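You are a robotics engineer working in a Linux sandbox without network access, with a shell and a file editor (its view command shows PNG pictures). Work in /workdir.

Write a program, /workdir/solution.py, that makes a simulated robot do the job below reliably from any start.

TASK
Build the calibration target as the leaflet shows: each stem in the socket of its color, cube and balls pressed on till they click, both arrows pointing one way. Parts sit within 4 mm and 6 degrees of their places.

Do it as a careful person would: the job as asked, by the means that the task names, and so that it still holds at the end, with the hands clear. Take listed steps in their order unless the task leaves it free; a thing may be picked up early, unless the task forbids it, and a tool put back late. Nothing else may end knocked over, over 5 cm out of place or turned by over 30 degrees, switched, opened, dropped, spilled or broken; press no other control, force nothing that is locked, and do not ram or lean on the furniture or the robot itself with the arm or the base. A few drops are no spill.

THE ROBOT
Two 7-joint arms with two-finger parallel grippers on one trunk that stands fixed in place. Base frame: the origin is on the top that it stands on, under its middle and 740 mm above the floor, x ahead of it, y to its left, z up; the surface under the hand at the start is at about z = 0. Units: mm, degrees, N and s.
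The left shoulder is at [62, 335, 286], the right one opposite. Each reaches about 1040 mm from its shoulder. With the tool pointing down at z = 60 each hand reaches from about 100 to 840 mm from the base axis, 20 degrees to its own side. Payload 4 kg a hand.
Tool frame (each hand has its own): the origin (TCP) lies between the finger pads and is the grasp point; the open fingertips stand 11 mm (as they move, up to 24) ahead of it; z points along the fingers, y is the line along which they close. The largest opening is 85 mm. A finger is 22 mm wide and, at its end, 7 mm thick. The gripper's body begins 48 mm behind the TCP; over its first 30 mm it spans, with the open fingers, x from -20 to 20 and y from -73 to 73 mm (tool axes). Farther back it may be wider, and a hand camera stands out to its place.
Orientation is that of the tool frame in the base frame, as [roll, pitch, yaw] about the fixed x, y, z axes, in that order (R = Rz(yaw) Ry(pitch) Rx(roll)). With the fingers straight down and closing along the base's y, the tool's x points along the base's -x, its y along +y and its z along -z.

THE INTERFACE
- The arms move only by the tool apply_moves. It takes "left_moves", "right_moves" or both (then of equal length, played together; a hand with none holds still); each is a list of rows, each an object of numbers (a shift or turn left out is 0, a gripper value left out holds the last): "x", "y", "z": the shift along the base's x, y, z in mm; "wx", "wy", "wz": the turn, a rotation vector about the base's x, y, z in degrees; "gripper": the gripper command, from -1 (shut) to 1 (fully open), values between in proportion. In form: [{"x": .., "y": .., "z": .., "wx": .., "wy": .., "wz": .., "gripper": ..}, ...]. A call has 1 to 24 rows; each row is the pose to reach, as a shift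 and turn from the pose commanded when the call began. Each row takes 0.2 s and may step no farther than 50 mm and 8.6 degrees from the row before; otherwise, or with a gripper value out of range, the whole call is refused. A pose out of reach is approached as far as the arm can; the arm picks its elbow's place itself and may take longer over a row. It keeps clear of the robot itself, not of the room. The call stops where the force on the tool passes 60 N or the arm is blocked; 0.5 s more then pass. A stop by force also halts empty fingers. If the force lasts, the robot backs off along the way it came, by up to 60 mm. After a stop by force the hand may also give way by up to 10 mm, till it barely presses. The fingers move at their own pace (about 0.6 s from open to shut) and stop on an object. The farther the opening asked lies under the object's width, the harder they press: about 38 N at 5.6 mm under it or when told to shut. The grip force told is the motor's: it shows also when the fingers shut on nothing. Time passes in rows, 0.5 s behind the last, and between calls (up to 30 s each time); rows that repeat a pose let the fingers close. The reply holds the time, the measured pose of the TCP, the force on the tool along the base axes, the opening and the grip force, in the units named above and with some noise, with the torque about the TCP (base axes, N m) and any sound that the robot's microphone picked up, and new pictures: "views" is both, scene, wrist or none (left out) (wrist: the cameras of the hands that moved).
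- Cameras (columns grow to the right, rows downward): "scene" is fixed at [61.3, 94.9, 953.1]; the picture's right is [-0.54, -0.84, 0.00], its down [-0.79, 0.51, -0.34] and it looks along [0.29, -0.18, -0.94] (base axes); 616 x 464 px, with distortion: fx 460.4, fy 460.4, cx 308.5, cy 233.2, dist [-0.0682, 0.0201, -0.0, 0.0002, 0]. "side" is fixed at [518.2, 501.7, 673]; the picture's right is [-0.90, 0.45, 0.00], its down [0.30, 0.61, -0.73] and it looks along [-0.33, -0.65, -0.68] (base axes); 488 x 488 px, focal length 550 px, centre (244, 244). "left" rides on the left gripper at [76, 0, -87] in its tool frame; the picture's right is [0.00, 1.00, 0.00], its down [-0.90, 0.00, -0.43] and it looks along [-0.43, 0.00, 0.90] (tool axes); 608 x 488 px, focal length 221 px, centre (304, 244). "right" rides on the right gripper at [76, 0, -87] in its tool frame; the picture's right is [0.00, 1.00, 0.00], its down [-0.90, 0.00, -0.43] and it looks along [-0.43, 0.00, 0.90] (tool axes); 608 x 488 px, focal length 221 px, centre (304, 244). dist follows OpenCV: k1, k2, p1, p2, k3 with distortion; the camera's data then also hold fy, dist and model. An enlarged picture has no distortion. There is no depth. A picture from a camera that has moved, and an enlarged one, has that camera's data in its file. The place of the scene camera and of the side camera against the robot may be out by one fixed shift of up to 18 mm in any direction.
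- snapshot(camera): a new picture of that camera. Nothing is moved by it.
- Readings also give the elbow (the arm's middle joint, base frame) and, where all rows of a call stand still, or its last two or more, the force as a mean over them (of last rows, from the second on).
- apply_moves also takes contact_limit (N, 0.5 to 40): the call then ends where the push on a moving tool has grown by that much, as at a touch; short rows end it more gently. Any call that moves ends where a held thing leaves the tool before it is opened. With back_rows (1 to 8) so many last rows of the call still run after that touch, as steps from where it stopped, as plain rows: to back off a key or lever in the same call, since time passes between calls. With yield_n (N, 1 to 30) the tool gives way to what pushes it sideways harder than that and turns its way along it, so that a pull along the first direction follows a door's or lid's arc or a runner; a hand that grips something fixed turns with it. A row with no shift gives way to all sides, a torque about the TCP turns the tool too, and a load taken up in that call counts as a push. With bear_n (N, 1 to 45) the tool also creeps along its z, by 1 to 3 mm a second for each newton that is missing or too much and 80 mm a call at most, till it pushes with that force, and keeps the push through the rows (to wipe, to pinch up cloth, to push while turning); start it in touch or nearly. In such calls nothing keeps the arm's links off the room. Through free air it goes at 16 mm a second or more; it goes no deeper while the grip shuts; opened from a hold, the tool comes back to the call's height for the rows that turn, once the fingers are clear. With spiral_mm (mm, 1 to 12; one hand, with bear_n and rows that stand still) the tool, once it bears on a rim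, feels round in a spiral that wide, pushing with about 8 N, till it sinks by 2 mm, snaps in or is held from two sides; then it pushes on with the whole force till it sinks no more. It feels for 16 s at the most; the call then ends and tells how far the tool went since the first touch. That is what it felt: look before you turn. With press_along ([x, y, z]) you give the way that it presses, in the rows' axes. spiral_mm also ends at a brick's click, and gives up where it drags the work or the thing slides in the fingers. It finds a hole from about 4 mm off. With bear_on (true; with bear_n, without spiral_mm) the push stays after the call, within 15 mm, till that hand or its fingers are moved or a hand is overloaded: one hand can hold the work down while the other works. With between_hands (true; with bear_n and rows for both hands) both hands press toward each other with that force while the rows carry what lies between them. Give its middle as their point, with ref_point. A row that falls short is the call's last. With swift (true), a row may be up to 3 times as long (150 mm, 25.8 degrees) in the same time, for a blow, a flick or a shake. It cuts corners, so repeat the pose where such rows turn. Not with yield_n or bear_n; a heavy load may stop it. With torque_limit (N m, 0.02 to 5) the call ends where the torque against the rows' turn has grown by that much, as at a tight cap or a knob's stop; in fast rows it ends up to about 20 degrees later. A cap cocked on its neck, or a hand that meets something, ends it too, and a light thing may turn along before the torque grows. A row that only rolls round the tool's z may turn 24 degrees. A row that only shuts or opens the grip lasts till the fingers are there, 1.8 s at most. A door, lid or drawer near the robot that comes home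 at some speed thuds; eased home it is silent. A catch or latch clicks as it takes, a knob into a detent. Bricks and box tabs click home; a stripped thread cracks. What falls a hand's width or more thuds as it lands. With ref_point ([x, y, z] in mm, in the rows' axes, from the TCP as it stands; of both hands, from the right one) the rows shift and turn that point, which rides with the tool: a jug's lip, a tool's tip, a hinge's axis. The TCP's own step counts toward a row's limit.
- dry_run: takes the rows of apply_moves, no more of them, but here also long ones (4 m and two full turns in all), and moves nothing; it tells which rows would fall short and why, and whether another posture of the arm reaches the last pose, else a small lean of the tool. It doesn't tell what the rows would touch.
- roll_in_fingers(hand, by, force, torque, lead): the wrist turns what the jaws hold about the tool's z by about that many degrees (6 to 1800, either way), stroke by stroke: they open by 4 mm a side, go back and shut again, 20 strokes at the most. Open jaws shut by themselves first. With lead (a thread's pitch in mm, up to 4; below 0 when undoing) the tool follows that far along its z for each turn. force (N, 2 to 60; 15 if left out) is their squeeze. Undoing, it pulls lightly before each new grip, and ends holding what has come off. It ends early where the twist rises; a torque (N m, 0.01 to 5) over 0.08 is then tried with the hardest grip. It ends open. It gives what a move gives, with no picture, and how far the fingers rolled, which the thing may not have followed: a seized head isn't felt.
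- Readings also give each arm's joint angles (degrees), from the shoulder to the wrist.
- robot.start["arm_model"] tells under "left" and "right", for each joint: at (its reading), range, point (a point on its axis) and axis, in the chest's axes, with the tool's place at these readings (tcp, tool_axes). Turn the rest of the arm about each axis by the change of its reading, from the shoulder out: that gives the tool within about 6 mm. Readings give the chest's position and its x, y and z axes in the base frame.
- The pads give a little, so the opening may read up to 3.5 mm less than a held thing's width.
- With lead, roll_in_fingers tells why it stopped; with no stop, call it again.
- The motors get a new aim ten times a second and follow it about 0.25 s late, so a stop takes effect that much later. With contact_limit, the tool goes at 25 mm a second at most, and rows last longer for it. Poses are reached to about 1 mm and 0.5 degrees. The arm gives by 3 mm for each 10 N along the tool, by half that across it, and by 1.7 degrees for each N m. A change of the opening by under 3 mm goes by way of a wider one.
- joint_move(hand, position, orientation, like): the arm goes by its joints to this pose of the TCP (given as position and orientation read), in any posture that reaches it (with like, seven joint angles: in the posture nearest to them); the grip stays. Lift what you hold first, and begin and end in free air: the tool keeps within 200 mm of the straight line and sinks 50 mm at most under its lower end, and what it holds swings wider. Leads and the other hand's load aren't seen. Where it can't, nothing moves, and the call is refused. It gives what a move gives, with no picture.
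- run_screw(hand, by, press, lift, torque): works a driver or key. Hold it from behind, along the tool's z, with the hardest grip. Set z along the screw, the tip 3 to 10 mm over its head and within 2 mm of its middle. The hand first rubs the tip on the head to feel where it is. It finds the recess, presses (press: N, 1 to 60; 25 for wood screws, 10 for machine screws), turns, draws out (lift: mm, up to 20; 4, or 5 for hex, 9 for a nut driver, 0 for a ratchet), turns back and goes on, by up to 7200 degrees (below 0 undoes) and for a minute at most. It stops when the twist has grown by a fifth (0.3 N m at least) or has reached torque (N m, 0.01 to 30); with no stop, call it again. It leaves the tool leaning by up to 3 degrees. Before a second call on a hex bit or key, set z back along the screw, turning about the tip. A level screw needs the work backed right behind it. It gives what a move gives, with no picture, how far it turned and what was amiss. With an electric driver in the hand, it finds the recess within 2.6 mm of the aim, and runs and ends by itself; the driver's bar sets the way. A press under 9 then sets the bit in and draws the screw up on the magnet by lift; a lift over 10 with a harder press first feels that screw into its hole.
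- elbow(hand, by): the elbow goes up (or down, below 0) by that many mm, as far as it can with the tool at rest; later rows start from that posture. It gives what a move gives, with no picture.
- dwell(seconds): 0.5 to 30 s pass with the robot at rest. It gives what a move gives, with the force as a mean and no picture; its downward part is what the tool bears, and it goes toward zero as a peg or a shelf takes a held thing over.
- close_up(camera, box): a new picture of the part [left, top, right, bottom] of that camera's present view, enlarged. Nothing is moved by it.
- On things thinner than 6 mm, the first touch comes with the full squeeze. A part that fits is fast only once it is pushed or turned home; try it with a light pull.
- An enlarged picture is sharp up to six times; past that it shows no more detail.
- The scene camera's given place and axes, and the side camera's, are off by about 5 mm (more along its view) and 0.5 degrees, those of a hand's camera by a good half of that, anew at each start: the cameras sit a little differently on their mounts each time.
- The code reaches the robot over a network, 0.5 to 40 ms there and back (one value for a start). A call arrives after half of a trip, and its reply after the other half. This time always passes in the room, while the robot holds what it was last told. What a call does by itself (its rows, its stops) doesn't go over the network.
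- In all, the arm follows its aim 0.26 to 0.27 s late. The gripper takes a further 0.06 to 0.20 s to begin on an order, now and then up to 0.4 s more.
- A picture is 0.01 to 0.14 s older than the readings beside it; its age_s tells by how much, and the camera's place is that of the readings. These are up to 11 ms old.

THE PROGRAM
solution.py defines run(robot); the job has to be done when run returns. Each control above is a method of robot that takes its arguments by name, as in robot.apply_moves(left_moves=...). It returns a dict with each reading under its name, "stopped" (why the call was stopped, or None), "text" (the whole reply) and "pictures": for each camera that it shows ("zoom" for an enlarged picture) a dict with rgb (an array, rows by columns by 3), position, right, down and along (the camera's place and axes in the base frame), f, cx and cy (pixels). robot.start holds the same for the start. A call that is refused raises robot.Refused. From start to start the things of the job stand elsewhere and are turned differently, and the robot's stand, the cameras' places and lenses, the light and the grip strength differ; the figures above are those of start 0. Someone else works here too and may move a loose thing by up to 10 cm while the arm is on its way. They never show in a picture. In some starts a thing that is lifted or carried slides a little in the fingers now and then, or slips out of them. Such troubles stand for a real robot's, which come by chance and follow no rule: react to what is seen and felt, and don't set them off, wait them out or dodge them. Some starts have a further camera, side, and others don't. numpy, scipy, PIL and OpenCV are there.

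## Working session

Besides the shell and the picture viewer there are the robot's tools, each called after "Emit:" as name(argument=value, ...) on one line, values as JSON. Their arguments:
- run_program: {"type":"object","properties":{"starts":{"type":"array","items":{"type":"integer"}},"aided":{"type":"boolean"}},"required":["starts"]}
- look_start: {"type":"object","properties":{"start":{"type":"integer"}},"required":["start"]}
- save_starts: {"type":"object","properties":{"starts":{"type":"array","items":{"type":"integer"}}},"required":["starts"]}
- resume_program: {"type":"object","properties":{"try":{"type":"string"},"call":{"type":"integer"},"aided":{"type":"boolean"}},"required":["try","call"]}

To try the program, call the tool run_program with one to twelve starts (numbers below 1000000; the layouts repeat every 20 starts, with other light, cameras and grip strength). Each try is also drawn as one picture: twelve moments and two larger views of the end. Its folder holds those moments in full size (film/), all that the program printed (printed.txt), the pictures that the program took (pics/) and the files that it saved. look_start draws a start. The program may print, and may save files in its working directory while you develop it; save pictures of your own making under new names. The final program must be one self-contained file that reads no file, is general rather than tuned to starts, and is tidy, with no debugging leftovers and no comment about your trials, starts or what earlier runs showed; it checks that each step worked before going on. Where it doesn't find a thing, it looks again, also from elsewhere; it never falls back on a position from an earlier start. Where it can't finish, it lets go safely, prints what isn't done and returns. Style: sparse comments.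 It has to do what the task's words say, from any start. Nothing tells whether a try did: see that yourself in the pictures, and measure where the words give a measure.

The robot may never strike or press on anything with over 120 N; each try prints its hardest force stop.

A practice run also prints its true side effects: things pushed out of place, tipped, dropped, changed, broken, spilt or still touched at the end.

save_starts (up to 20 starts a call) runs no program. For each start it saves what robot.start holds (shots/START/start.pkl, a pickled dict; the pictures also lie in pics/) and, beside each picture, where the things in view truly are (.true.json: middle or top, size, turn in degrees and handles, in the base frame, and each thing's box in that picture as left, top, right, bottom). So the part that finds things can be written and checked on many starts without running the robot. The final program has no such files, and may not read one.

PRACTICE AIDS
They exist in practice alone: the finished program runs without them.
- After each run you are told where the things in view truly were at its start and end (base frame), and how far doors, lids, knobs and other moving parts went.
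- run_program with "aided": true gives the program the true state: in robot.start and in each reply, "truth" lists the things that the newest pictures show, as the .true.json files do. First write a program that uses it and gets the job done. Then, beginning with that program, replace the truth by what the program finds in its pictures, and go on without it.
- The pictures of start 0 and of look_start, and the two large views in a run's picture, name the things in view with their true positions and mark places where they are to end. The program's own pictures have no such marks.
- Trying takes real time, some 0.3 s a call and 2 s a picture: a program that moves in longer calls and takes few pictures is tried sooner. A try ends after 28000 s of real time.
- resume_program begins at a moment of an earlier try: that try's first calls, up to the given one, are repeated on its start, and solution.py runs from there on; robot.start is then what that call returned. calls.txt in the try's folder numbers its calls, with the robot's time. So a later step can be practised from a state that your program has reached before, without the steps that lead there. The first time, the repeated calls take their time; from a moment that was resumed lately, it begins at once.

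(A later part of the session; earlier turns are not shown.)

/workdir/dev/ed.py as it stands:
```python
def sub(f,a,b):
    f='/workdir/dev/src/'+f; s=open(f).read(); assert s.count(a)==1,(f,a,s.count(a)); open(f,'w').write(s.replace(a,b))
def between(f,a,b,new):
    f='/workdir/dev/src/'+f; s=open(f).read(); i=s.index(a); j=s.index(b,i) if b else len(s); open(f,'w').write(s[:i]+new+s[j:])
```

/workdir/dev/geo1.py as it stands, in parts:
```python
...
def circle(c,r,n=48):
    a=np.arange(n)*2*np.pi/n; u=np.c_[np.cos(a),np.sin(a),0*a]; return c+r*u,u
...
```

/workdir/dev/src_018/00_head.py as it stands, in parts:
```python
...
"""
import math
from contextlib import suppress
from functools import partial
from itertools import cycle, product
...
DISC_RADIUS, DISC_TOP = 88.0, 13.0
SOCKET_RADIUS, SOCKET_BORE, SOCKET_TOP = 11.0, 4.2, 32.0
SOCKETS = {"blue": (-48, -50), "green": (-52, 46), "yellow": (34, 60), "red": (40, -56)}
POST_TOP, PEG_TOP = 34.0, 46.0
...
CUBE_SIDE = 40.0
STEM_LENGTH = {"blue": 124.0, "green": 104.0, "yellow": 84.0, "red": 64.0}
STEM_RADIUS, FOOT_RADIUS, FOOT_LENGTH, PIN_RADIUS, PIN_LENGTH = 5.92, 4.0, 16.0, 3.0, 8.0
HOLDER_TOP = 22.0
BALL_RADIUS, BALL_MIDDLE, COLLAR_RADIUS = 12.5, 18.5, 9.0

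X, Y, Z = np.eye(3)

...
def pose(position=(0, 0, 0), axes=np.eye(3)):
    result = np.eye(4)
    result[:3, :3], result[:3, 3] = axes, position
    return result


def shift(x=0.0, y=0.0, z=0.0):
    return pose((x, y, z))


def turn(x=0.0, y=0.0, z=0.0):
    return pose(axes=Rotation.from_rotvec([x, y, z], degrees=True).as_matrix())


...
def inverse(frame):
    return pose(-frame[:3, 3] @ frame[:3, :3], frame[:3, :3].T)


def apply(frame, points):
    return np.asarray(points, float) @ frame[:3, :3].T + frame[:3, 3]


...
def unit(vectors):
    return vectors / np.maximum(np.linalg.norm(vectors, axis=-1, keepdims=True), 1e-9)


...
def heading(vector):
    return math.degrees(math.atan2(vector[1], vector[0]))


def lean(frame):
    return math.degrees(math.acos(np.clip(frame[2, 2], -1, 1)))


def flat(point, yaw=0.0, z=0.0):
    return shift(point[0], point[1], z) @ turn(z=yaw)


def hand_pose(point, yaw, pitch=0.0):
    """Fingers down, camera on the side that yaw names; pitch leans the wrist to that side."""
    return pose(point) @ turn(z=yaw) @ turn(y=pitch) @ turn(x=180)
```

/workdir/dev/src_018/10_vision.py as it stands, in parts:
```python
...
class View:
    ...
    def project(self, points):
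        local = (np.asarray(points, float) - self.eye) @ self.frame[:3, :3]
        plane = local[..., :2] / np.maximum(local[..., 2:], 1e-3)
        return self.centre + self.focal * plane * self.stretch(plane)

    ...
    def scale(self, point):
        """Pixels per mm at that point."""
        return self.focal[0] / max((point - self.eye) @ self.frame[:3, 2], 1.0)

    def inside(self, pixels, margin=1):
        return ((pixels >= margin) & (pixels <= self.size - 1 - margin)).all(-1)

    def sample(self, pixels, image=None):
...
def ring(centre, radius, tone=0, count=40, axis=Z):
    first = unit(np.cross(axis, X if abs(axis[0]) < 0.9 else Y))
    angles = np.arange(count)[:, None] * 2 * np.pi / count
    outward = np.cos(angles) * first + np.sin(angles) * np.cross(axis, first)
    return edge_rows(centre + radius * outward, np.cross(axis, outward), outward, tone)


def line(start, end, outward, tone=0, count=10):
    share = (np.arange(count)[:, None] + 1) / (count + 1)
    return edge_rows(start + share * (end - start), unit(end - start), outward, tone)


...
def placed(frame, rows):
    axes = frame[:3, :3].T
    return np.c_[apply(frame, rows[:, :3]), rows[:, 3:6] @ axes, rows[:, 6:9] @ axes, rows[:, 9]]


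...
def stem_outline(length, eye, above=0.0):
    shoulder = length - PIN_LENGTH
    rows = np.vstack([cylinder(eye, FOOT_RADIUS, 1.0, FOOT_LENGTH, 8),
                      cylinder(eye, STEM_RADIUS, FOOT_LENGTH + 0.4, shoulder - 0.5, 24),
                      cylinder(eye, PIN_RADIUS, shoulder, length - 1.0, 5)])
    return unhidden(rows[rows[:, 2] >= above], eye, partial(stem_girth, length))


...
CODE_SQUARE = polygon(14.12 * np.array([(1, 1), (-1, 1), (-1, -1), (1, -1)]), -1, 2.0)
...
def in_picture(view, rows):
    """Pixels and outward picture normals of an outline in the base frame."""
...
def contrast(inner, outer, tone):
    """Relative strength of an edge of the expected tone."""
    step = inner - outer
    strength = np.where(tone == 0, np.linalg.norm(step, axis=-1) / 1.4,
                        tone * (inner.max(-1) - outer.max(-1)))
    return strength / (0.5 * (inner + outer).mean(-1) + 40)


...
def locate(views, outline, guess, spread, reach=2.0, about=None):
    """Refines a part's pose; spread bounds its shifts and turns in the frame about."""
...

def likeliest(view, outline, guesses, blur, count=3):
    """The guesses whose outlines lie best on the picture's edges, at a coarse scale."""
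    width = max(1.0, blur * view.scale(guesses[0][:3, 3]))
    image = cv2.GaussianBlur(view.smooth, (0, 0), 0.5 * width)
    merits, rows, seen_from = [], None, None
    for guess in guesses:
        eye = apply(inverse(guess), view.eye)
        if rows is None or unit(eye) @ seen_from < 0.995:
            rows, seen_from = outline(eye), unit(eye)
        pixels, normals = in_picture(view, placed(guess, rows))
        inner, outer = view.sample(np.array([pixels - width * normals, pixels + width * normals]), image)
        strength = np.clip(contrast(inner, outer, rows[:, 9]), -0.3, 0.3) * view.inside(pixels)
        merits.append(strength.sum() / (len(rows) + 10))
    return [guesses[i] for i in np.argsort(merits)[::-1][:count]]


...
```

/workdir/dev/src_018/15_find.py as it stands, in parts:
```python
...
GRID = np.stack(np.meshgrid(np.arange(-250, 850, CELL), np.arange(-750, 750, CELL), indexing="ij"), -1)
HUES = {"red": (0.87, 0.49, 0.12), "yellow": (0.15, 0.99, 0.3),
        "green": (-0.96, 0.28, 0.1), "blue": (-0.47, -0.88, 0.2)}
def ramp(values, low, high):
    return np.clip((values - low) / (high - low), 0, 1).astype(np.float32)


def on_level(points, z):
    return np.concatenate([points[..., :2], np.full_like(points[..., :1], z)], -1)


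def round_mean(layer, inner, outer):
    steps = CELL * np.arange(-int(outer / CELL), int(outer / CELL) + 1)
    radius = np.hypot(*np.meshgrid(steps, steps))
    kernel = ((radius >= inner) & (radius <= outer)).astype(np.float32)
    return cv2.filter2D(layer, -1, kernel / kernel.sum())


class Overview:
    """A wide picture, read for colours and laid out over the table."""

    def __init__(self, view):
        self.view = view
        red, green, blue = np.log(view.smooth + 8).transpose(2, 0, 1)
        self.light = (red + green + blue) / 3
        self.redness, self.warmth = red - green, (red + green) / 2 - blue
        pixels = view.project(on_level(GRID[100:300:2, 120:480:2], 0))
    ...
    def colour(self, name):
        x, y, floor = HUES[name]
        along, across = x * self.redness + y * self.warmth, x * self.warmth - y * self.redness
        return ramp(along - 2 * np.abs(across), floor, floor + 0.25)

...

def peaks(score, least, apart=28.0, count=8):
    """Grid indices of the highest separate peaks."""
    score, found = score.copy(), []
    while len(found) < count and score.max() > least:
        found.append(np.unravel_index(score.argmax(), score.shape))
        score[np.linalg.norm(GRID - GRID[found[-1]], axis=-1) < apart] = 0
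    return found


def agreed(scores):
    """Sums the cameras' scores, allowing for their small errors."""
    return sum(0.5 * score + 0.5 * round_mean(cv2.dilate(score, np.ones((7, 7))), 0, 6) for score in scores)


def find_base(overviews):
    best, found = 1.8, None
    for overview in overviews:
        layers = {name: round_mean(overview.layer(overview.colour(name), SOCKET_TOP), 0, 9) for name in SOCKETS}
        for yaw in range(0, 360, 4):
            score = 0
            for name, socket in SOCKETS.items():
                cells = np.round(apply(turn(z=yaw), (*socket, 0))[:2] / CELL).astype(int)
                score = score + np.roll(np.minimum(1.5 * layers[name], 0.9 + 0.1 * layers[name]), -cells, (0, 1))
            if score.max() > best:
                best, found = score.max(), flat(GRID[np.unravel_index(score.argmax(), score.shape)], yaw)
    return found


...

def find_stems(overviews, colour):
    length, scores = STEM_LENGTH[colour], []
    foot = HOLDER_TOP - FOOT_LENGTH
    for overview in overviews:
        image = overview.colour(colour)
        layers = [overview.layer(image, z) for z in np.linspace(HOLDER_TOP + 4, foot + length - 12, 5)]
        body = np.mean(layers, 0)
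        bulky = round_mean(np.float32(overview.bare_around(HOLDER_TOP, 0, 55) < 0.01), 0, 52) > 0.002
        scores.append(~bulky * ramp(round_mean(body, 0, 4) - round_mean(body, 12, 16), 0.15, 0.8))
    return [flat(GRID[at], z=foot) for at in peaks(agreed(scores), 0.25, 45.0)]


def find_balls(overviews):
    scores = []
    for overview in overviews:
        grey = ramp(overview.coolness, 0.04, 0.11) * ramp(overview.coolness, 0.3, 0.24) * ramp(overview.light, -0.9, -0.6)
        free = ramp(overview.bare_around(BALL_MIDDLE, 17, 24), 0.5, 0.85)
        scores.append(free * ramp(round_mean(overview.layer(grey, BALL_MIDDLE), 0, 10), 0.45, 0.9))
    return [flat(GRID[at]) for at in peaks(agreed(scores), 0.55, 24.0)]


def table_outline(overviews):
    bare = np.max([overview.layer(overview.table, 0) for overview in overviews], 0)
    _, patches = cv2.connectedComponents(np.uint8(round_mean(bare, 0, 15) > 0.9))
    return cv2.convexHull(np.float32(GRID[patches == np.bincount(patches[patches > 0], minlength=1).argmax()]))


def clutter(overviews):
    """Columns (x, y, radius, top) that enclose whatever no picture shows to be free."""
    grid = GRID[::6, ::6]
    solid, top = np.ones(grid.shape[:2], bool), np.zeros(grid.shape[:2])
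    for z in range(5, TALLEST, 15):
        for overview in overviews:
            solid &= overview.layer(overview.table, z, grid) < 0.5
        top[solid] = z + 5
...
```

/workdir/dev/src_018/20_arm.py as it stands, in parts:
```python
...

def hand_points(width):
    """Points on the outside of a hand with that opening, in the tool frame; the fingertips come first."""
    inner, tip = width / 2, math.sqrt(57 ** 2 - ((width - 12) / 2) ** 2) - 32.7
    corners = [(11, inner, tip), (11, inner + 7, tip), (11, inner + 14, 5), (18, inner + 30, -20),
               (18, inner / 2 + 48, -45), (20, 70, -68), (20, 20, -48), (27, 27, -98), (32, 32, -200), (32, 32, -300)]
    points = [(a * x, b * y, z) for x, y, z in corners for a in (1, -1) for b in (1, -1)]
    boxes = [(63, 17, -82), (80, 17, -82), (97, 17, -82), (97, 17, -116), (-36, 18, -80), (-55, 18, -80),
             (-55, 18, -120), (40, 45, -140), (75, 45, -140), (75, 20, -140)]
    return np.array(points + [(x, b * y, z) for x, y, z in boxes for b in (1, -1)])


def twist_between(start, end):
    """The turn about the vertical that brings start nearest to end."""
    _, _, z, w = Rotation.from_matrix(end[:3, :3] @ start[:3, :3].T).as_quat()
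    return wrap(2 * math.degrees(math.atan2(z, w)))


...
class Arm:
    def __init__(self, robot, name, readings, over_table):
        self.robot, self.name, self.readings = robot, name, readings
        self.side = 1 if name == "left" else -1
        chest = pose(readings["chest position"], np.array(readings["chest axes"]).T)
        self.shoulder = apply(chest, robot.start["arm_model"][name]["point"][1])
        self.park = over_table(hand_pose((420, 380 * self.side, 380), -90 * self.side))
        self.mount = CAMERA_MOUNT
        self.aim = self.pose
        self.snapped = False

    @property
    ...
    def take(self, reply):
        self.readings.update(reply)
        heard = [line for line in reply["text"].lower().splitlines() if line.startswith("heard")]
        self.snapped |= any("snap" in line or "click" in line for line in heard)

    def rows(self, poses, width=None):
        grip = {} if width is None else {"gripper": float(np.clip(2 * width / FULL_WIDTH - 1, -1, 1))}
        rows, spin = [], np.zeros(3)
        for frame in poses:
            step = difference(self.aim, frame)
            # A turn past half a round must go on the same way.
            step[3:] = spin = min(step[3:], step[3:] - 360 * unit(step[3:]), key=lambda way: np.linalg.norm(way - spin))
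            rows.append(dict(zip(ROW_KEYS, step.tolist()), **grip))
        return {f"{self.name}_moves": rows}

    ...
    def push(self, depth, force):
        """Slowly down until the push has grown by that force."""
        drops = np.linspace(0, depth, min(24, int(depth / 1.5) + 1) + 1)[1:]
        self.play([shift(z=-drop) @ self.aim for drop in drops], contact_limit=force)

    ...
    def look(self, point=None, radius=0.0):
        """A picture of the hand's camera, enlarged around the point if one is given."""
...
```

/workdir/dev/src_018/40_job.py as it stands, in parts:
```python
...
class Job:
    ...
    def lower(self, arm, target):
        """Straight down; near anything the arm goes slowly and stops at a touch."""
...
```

View /workdir/dev/m.png

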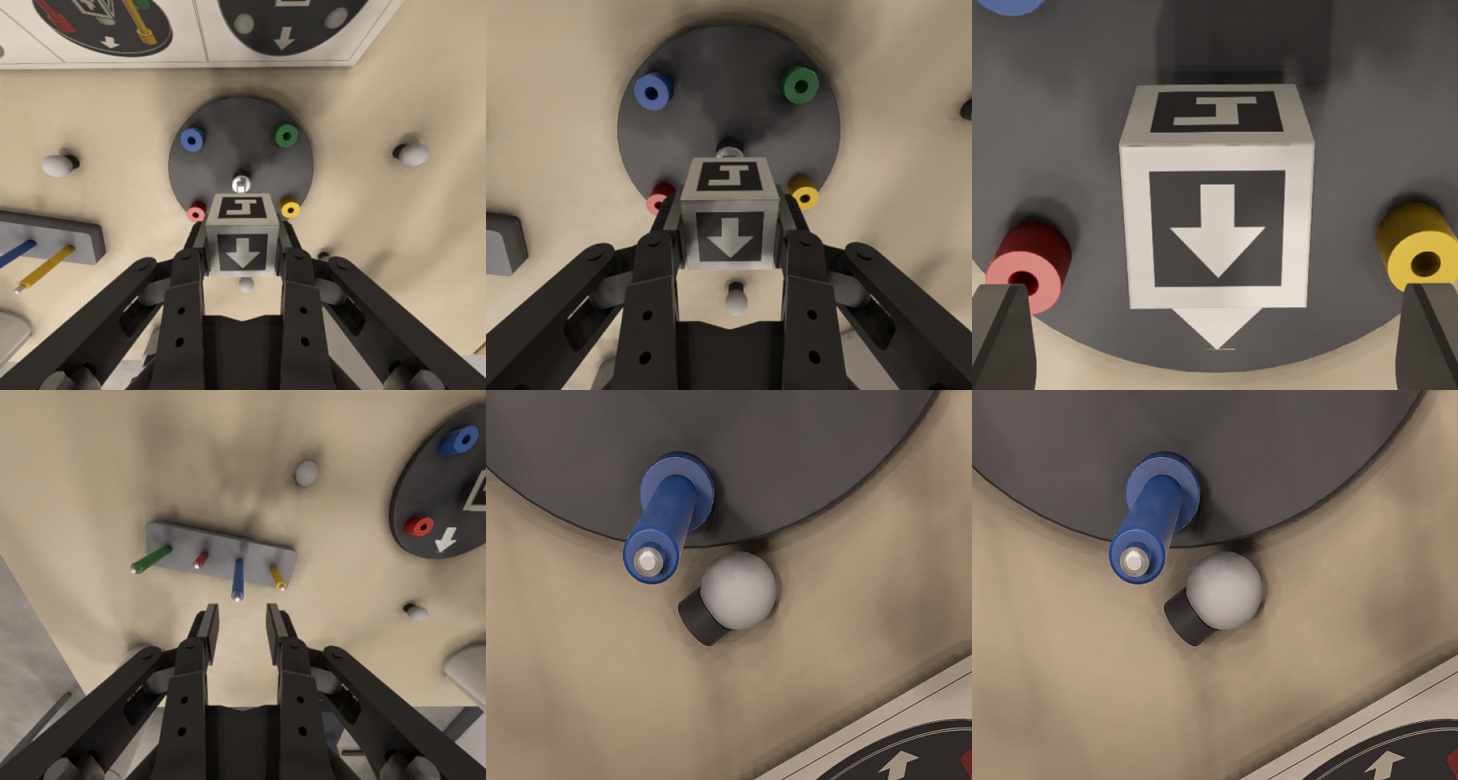

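```bash
cd /workdir/dev
python3 - <<'E'
from ed import *
sub('00_head.py','import math\n','import math\nimport re\n')
sub('00_head.py','''X, Y, Z = np.eye(3)''','''FLOORS = (0.0, DISC_TOP, HOLDER_TOP)
UPRIGHT = 8.0
X, Y, Z = np.eye(3)''')
sub('00_head.py','''def flat(point''','''def slanted(point, yaw, slant):
    """A frame whose z leans by slant toward the direction yaw."""
    return pose(point) @ turn(z=yaw) @ turn(y=slant)


def flat(point''')
sub('00_head.py','''    return pose(point) @ turn(z=yaw) @ turn(y=pitch) @ turn(x=180)''','''    return slanted(point, yaw, pitch) @ turn(x=180)''')

f='10_vision.py'
between(f,'def likeliest(',None,'''def merits(view, outline, guesses, blur):
    """How well each guess's outline lies on the picture's edges, at a coarse scale."""
    width = max(1.0, blur * view.scale(guesses[0][:3, 3]))
    image = cv2.GaussianBlur(view.smooth, (0, 0), 0.5 * width)
    result, rows, seen_from = [], None, None
    for guess in guesses:
        eye = apply(inverse(guess), view.eye)
        if rows is None or unit(eye) @ seen_from < 0.995:
            rows, seen_from = outline(eye), unit(eye)
        if not len(rows):
            result.append(0.0)
            continue
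        pixels, normals = in_picture(view, placed(guess, rows))
        inner, outer = view.sample(np.array([pixels - width * normals, pixels + width * normals]), image)
        strength = np.clip(contrast(inner, outer, rows[:, 9]), -0.3, 0.3) * view.inside(pixels)
        result.append(strength.sum() / (len(rows) + 10))
    return np.array(result)


def likeliest(views, outline, guesses, blur, count=3):
    total = sum(merits(view, outline, guesses, blur) for view in views)
    return [guesses[i] for i in np.argsort(total)[::-1][:count]]


def search(views, outline, guesses, spread, radius, step, middle=0 * Z):
    """The pose within the radius of any guess that fits the pictures best, and its support."""
    offsets = np.arange(-radius, radius + 0.1, step)
    around = [shift(x, y) @ guess for guess in guesses for x, y in product(offsets, repeat=2)]
    fits = [locate(views, outline, guess, spread, step, pose(apply(guess, middle)))
            for guess in guesses[:1] + likeliest(views, outline, around, step / 2)]
    return max(fits, key=lambda found: found[1])


''')

f='15_find.py'
between(f,'class Overview:','def peaks(','''def tints(view):
    """Light, redness and warmth of each pixel, on a log scale."""
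    red, green, blue = np.log(view.smooth + 8).transpose(2, 0, 1)
    return (red + green + blue) / 3, red - green, (red + green) / 2 - blue


def coloured(view, name):
    _, redness, warmth = tints(view)
    x, y, floor = HUES[name]
    return ramp(x * redness + y * warmth - 2 * np.abs(x * warmth - y * redness), floor, floor + 0.25)


class Overview:
    """A wide picture, read for colours and laid out over the table."""

    def __init__(self, view):
        self.view = view
        light, redness, warmth = tints(view)
        pixels = view.project(on_level(GRID[100:300:2, 120:480:2], 0))
        samples = view.sample(pixels[view.inside(pixels)], np.dstack([light, redness, warmth]))
        samples = samples[samples[:, 0] > np.percentile(samples[:, 0], 90) - 0.7]
        levels = np.arange(-0.1, 0.5, 0.01)
        counts = np.array([(np.abs(samples[:, 2] - level) < 0.02).sum() for level in levels])
        level = levels[np.nonzero(counts >= 0.35 * counts.max())[0][-1]]
        bare = np.median(samples[np.abs(samples[:, 2] - level + 0.01) < 0.04], 0)
        self.light, self.coolness = light - bare[0], bare[2] - warmth
        self.table = ramp(np.hypot(self.coolness, redness - bare[1]), 0.075, 0.05) * ramp(self.light, -1.1, -0.9)
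        self.ground = np.zeros(GRID.shape[:2], np.float32)
        self.unexplained = np.ones(light.shape, np.float32)

    def discount(self, base, columns):
        """Lets the base count as bare ground and blanks the things in those columns."""
        self.ground = np.float32(np.linalg.norm(GRID - base[:2, 3], axis=-1) < DISC_RADIUS + 8)
        for x, y, radius, top in columns:
            point = np.array([x, y, top])
            cv2.circle(self.unexplained, self.view.project(point).round().astype(int).tolist(),
                       int(min(radius * self.view.scale(point), 99)) + 3, 0, -1)

    def layer(self, image, z, grid=GRID):
        pixels = self.view.project(on_level(grid, z))
        return self.view.sample(pixels, image) * self.view.inside(pixels)

    def bare_around(self, z, inner, outer):
        return round_mean(np.maximum(self.layer(self.table, z), self.ground), inner, outer)

    def slight(self, z):
        """Where there is nothing as large as the leaflet."""
        return round_mean(np.float32(self.bare_around(z, 0, 55) < 0.01), 0, 52) <= 0.002

    def grey(self, darkest):
        return (ramp(self.coolness, 0.04, 0.11) * ramp(self.coolness, 0.3, 0.24)
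                * ramp(self.light, darkest, darkest + 0.3) * self.unexplained)


''')
sub(f,'overview.layer(overview.colour(name), SOCKET_TOP), 0, 9) for name in SOCKETS}','overview.layer(coloured(overview.view, name), SOCKET_TOP), 0, 9)\n                  for name in SOCKETS}')
between(f,'def find_stems(','def table_outline(','''def find_stems(overviews, colour):
    length, scores = STEM_LENGTH[colour], []
    foot = HOLDER_TOP - FOOT_LENGTH
    for overview in overviews:
        image = coloured(overview.view, colour) * overview.unexplained
        body = np.mean([overview.layer(image, z) for z in np.linspace(HOLDER_TOP + 4, foot + length - 12, 5)], 0)
        scores.append(overview.slight(HOLDER_TOP) * ramp(round_mean(body, 0, 4) - round_mean(body, 12, 16), 0.15, 0.8))
    return [flat(GRID[at], z=foot) for at in peaks(agreed(scores), 0.25, 45.0)]


def find_fallen_stems(overviews, colour):
    layers = [overview.layer(coloured(overview.view, colour) * overview.unexplained, 12) * overview.slight(12)
              for overview in overviews]
    reach = STEM_LENGTH[colour] / 2
    score = sum(round_mean(layer, 0, reach) + round_mean(layer, 0, reach / 2) / 2 for layer in layers) * reach / 10
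    return [flat(GRID[at], z=-reach + 12) for at in peaks(score, 0.2, 70.0, 4)]


def find_balls(overviews):
    scores = [ramp(round_mean(overview.layer(overview.grey(-0.9), BALL_MIDDLE), 0, 10), 0.45, 0.9)
              * ramp(overview.bare_around(BALL_MIDDLE, 17, 24), 0.5, 0.85) * (1 - overview.ground)
              for overview in overviews]
    return [flat(GRID[at]) for at in peaks(agreed(scores), 0.55, 24.0)]


def find_fallen_balls(overviews):
    scores = []
    for overview in overviews:
        layer = overview.layer(overview.grey(-0.65), BALL_MIDDLE)
        scores.append(overview.slight(BALL_MIDDLE) * ramp(round_mean(layer, 0, 10) - round_mean(layer, 16, 22), 0.2, 0.8))
    return [flat(GRID[at]) for at in peaks(agreed(scores), 0.3, 24.0)]


''')

f='20_arm.py'
between(f,'def hand_points(width):','def twist_between','''def block(*ranges):
    return list(product(*(np.linspace(low, high, math.ceil((high - low) / 20) + 1) for low, high in ranges)))


# Palm, camera, the two boxes on the wrist and the wrist itself.
HAND_BODY = np.vstack([block((-20, 20), (-60, 60), (-78, -48)), block((63, 97), (-17, 17), (-116, -82)),
                       block((-55, -36), (-18, 18), (-120, -80)), block((40, 75), (-45, 45), (-160, -140)),
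                       *(ring(z * Z, 38.0 if z > -150 else 45.0, 0, 12)[:, :3] for z in range(-98, -300, -20))])


def hand_points(width):
    """Points on a hand with that opening, in the tool frame; the eight of the fingertips come first."""
    inner, tip = width / 2, math.sqrt(57 ** 2 - ((width - 12) / 2) ** 2) - 32.7
    corners = [(11, inner, tip), (11, inner + 7, tip), (11, inner + 14, 5), (18, inner + 30, -20),
               (18, inner / 2 + 48, -45), (20, 70, -68)]
    return np.vstack([[(a * x, b * y, z) for x, y, z in corners for a in (1, -1) for b in (1, -1)], HAND_BODY])


''')
sub(f,'        self.snapped = False\n','        self.sounds = []\n')
between(f,'        heard = [line','    def rows(','''        for line in reply["text"].lower().splitlines():
            if line.startswith("heard"):
                self.sounds += re.findall("snap|click|pop", line)

    @property
    def popped(self):
        return self.sounds[-1:] == ["pop"]

''')
sub(f,'''        self.play([shift(z=-drop) @ self.aim for drop in drops], contact_limit=force)''','''        return self.play([shift(z=-drop) @ self.aim for drop in drops], contact_limit=force)''')
E
cat > src/30_parts.py <<'E'
# ---------------------------------------------------------------- the parts

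PITCHES = (0, 12, -12, 22, -22, 33, -33, 45, -45)


class Part:
    """A part is gripped at the height hold, which then lies depth ahead of the TCP; it sinks in by stroke."""

    spins = range(0, 360, 15)
    clicks = True
    lying_slant = 90.0

    def __init__(self, name, seat):
        self.name, self.seat = name, seat
        self.pose = self.home = self.arm = self.held = self.gripped = None
        self.failed_grasps = []
        self.doubtful = self.done = False

    @property
    def opening(self):
        return self.width + (12 if self.doubtful else 23)

    def spine(self):
        return np.linspace(0, self.height, int(self.height / 14) + 2)[:, None] * Z

    def columns(self):
        points = apply(self.pose, self.spine())
        tops = points[:, 2] + self.radius * (lean(self.pose) > 30)
        return np.c_[points[:, :2], np.full(len(points), self.radius), tops]

    def hull(self):
        """Points on the part's outside."""
        return np.vstack([self.spine() + self.radius * side for side in (X, Y, -X, -Y)])

    def headings(self, frame, _loosely):
        return range(0, 360, 15) if lean(frame) < UPRIGHT else heading(frame[:3, 2]) + np.array([0, 180])

    def holds(self, _loosely):
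        return [self.hold]

    def grasps(self, frame, loosely=False):
        """Hand poses round the part in that pose; a loose grasp need only serve to move it."""
        tips = hand_points(self.width)[:8]
        for hold, yaw, pitch in product(self.holds(loosely), self.headings(frame, loosely), PITCHES):
            point = apply(frame, hold * Z)
            floor = frame[2, 3] + 2.5 if lean(frame) < UPRIGHT else point[2] - self.width / 2 + 1.5
            tool = hand_pose(point, yaw, pitch) @ shift(z=-self.depth)
            yield shift(z=max(0, floor - apply(tool, tips)[:, 2].min())) @ tool

    def lying(self, point, yaw):
        return slanted((*point, self.width / 2), yaw, self.lying_slant) @ shift(z=-self.hold)

    def attitudes(self, place):
        return [place]

    def resting(self, view, guess):
        """The upright pose near the guess that fits the picture best, and its support."""
        return search([view], self.shown, self.attitudes(guess), self.slack, 6, 2, self.hold * Z)

    def shown(self, eye):
        return self.outline(eye)

    def close_up(self, arm, frame):
        return arm.look(apply(frame, 0.6 * self.height * Z), max(self.view_radius, 0.45 * self.height))


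class Cube(Part):
    width = height = CUBE_SIDE
    radius, hold, depth, stroke = 26.0, 20.0, 12.0, PEG_TOP - POST_TOP
    spins, seat_view = (0,), 95
    slack, play, view_radius = (3, 3, 0, 0, 0, 5), (0.5, 0.5, 3, 1, 1, 2), 40
    outline = staticmethod(cube_outline)
    find = find_fallen = staticmethod(find_cubes)

    def __init__(self):
        super().__init__("cube", shift(z=POST_TOP))

    def headings(self, frame, _loosely):
        axis = min(frame[:3, :3].T, key=lambda direction: abs(direction[2]))
        return heading(axis) + np.arange(0, 360, 90)

    def attitudes(self, place):
        return [place @ turn(z=yaw) for yaw in range(0, 360, 90)]

    def guesses(self, views, spot):
        """Poses it may have near the spot: first its upper face is found."""
        heights = [spot[2] + self.hold] + [floor + CUBE_SIDE for floor in FLOORS[:2]]
        faces = [flat(spot, yaw, z) for z in heights for yaw in range(0, 90, 10)]
        face, _ = search(views, lambda eye: CODE_SQUARE, faces, (3, 3, 5, 10, 10, 5), 16, 4)
        return [face @ shift(z=-self.hold) @ pose(axes=axes) @ shift(z=-self.hold)
                for axes in Rotation.create_group("O").as_matrix()]


class Stem(Part):
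    width, radius, depth, stroke = 2 * STEM_RADIUS, STEM_RADIUS, 4.5, FOOT_LENGTH
    clicks, seat_view = False, 50
    slack, play, view_radius = (3, 3, 0, 0.5, 0.5, 0), (0.5, 0.5, 2, 0.4, 0.4, 0), 35

    def __init__(self, colour):
        super().__init__(f"{colour} stem", shift(*SOCKETS[colour], SOCKET_TOP - FOOT_LENGTH))
        self.colour, self.height = colour, STEM_LENGTH[colour]
        self.hold = self.height - 22.5

    def outline(self, eye):
        return stem_outline(self.height, eye)

    def shown(self, eye):
        return stem_outline(self.height, eye, FOOT_LENGTH + 1)

    def find(self, overviews):
        return find_stems(overviews, self.colour)

    def find_fallen(self, overviews):
        return find_fallen_stems(overviews, self.colour)

    def holds(self, loosely):
        return np.arange(self.hold, FOOT_LENGTH + 10, -15) if loosely else [self.hold]

    def guesses(self, views, spot):
        """Poses it may have near the spot, along the line of points that all views show in its colour."""
        steps = np.arange(-100, 100, 2.0)
        points = np.stack(np.meshgrid(spot[0] + steps, spot[1] + steps, np.arange(3, 140, 2.0)), -1).reshape(-1, 690, 3)
        votes = np.min([view.sample(view.project(points), coloured(view, self.colour)) for view in views], 0)
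        points = points[votes > 0.5]
        if len(points) < 20:
            return []
        pairs = np.random.default_rng(0).choice(points, (300, 2))
        lines = [np.linalg.norm(np.cross(points - a, unit(b - a) + 1e-6), axis=1) for a, b in pairs
                 if np.linalg.norm(b - a) > 20] or [np.zeros(len(points))]
        body = points[max(lines, key=lambda off: len(np.unique(points[off < 4] // 5, axis=0))) < 9]
        middle = body.mean(0)
        axis = np.linalg.svd(body - middle, full_matrices=False)[2][0]
        return [slanted(middle, heading(way), math.degrees(math.acos(way[2]))) @ shift(z=along - self.height / 2)
                for way in (axis, -axis) for along in np.arange(-30, 30.1, 1.5)]


class Ball(Part):
    width, height = 2 * BALL_RADIUS, BALL_MIDDLE + BALL_RADIUS
    radius, hold, depth, stroke = BALL_RADIUS, BALL_MIDDLE, 9.0, PIN_LENGTH
    slack, play, view_radius = (3, 3, 0, 0, 0, 0), (0.7, 0.7, 3, 1, 1, 0), 28
    seat_view, lying_slant = 32, 78.5
    outline = staticmethod(ball_outline)
    find = staticmethod(find_balls)
    find_fallen = staticmethod(find_fallen_balls)

    def __init__(self, stem):
        super().__init__(f"ball on the {stem.name}", stem.seat @ shift(z=stem.height - PIN_LENGTH))
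        self.stem = stem

    def headings(self, frame, loosely):
        return heading(frame[:3, 2]) + np.arange(0, 360, 15) if loosely else super().headings(frame, loosely)

    def guesses(self, views, spot):
        """Poses it may have near the spot: first its sphere is found."""
        heights = [spot[2] + 3] + [floor + rise for floor in FLOORS for rise in (BALL_RADIUS, BALL_MIDDLE)]
        middle, _ = search(views, partial(sphere_outline, middle=0 * Z), [flat(spot, z=z) for z in heights],
                           (3, 3, 3, 0, 0, 0), 24, 3)
        return [slanted(middle[:3, 3], yaw, slant) @ shift(z=-BALL_MIDDLE)
                for yaw, slant in [(0, 0), *product(range(0, 360, 10), (45, self.lying_slant, 110))]]


def overlaps(points, columns):
    """For each point and column: how far the point lies inside the column's side and under its top."""
    low, high = points[:, :2].min(0) - 50, points[:, :2].max(0) + 50
    reach = np.linalg.norm(np.clip(columns[:, :2], low, high) - columns[:, :2], axis=1)
    near = columns[reach < columns[:, 2]]
    side = near[:, 2] - np.hypot(points[:, :1] - near[:, 0], points[:, 1:2] - near[:, 1])
    return side, near[:, 3] - points[:, 2:]


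def intrusion(points, columns):
    """How deep each of a hand's points lies in the columns; all but the fingertips keep off the table too."""
    depth = np.minimum(*overlaps(points, columns)).max(1, initial=-99)
    depth[8:] = np.maximum(depth[8:], 5 - points[8:, 2])
    return depth


def crowding(depth):
    return (np.clip(np.sort(depth)[-8:] + 12, 0, 40) ** 2).sum() / 4


def headroom(points, columns, margin=18.0):
    """How far the points have to rise to clear the columns."""
    side, under = overlaps(points, columns)
    return max(under[side > -margin].max(initial=-99), -points[:, 2].min())


E
```

```text
(no output)
```

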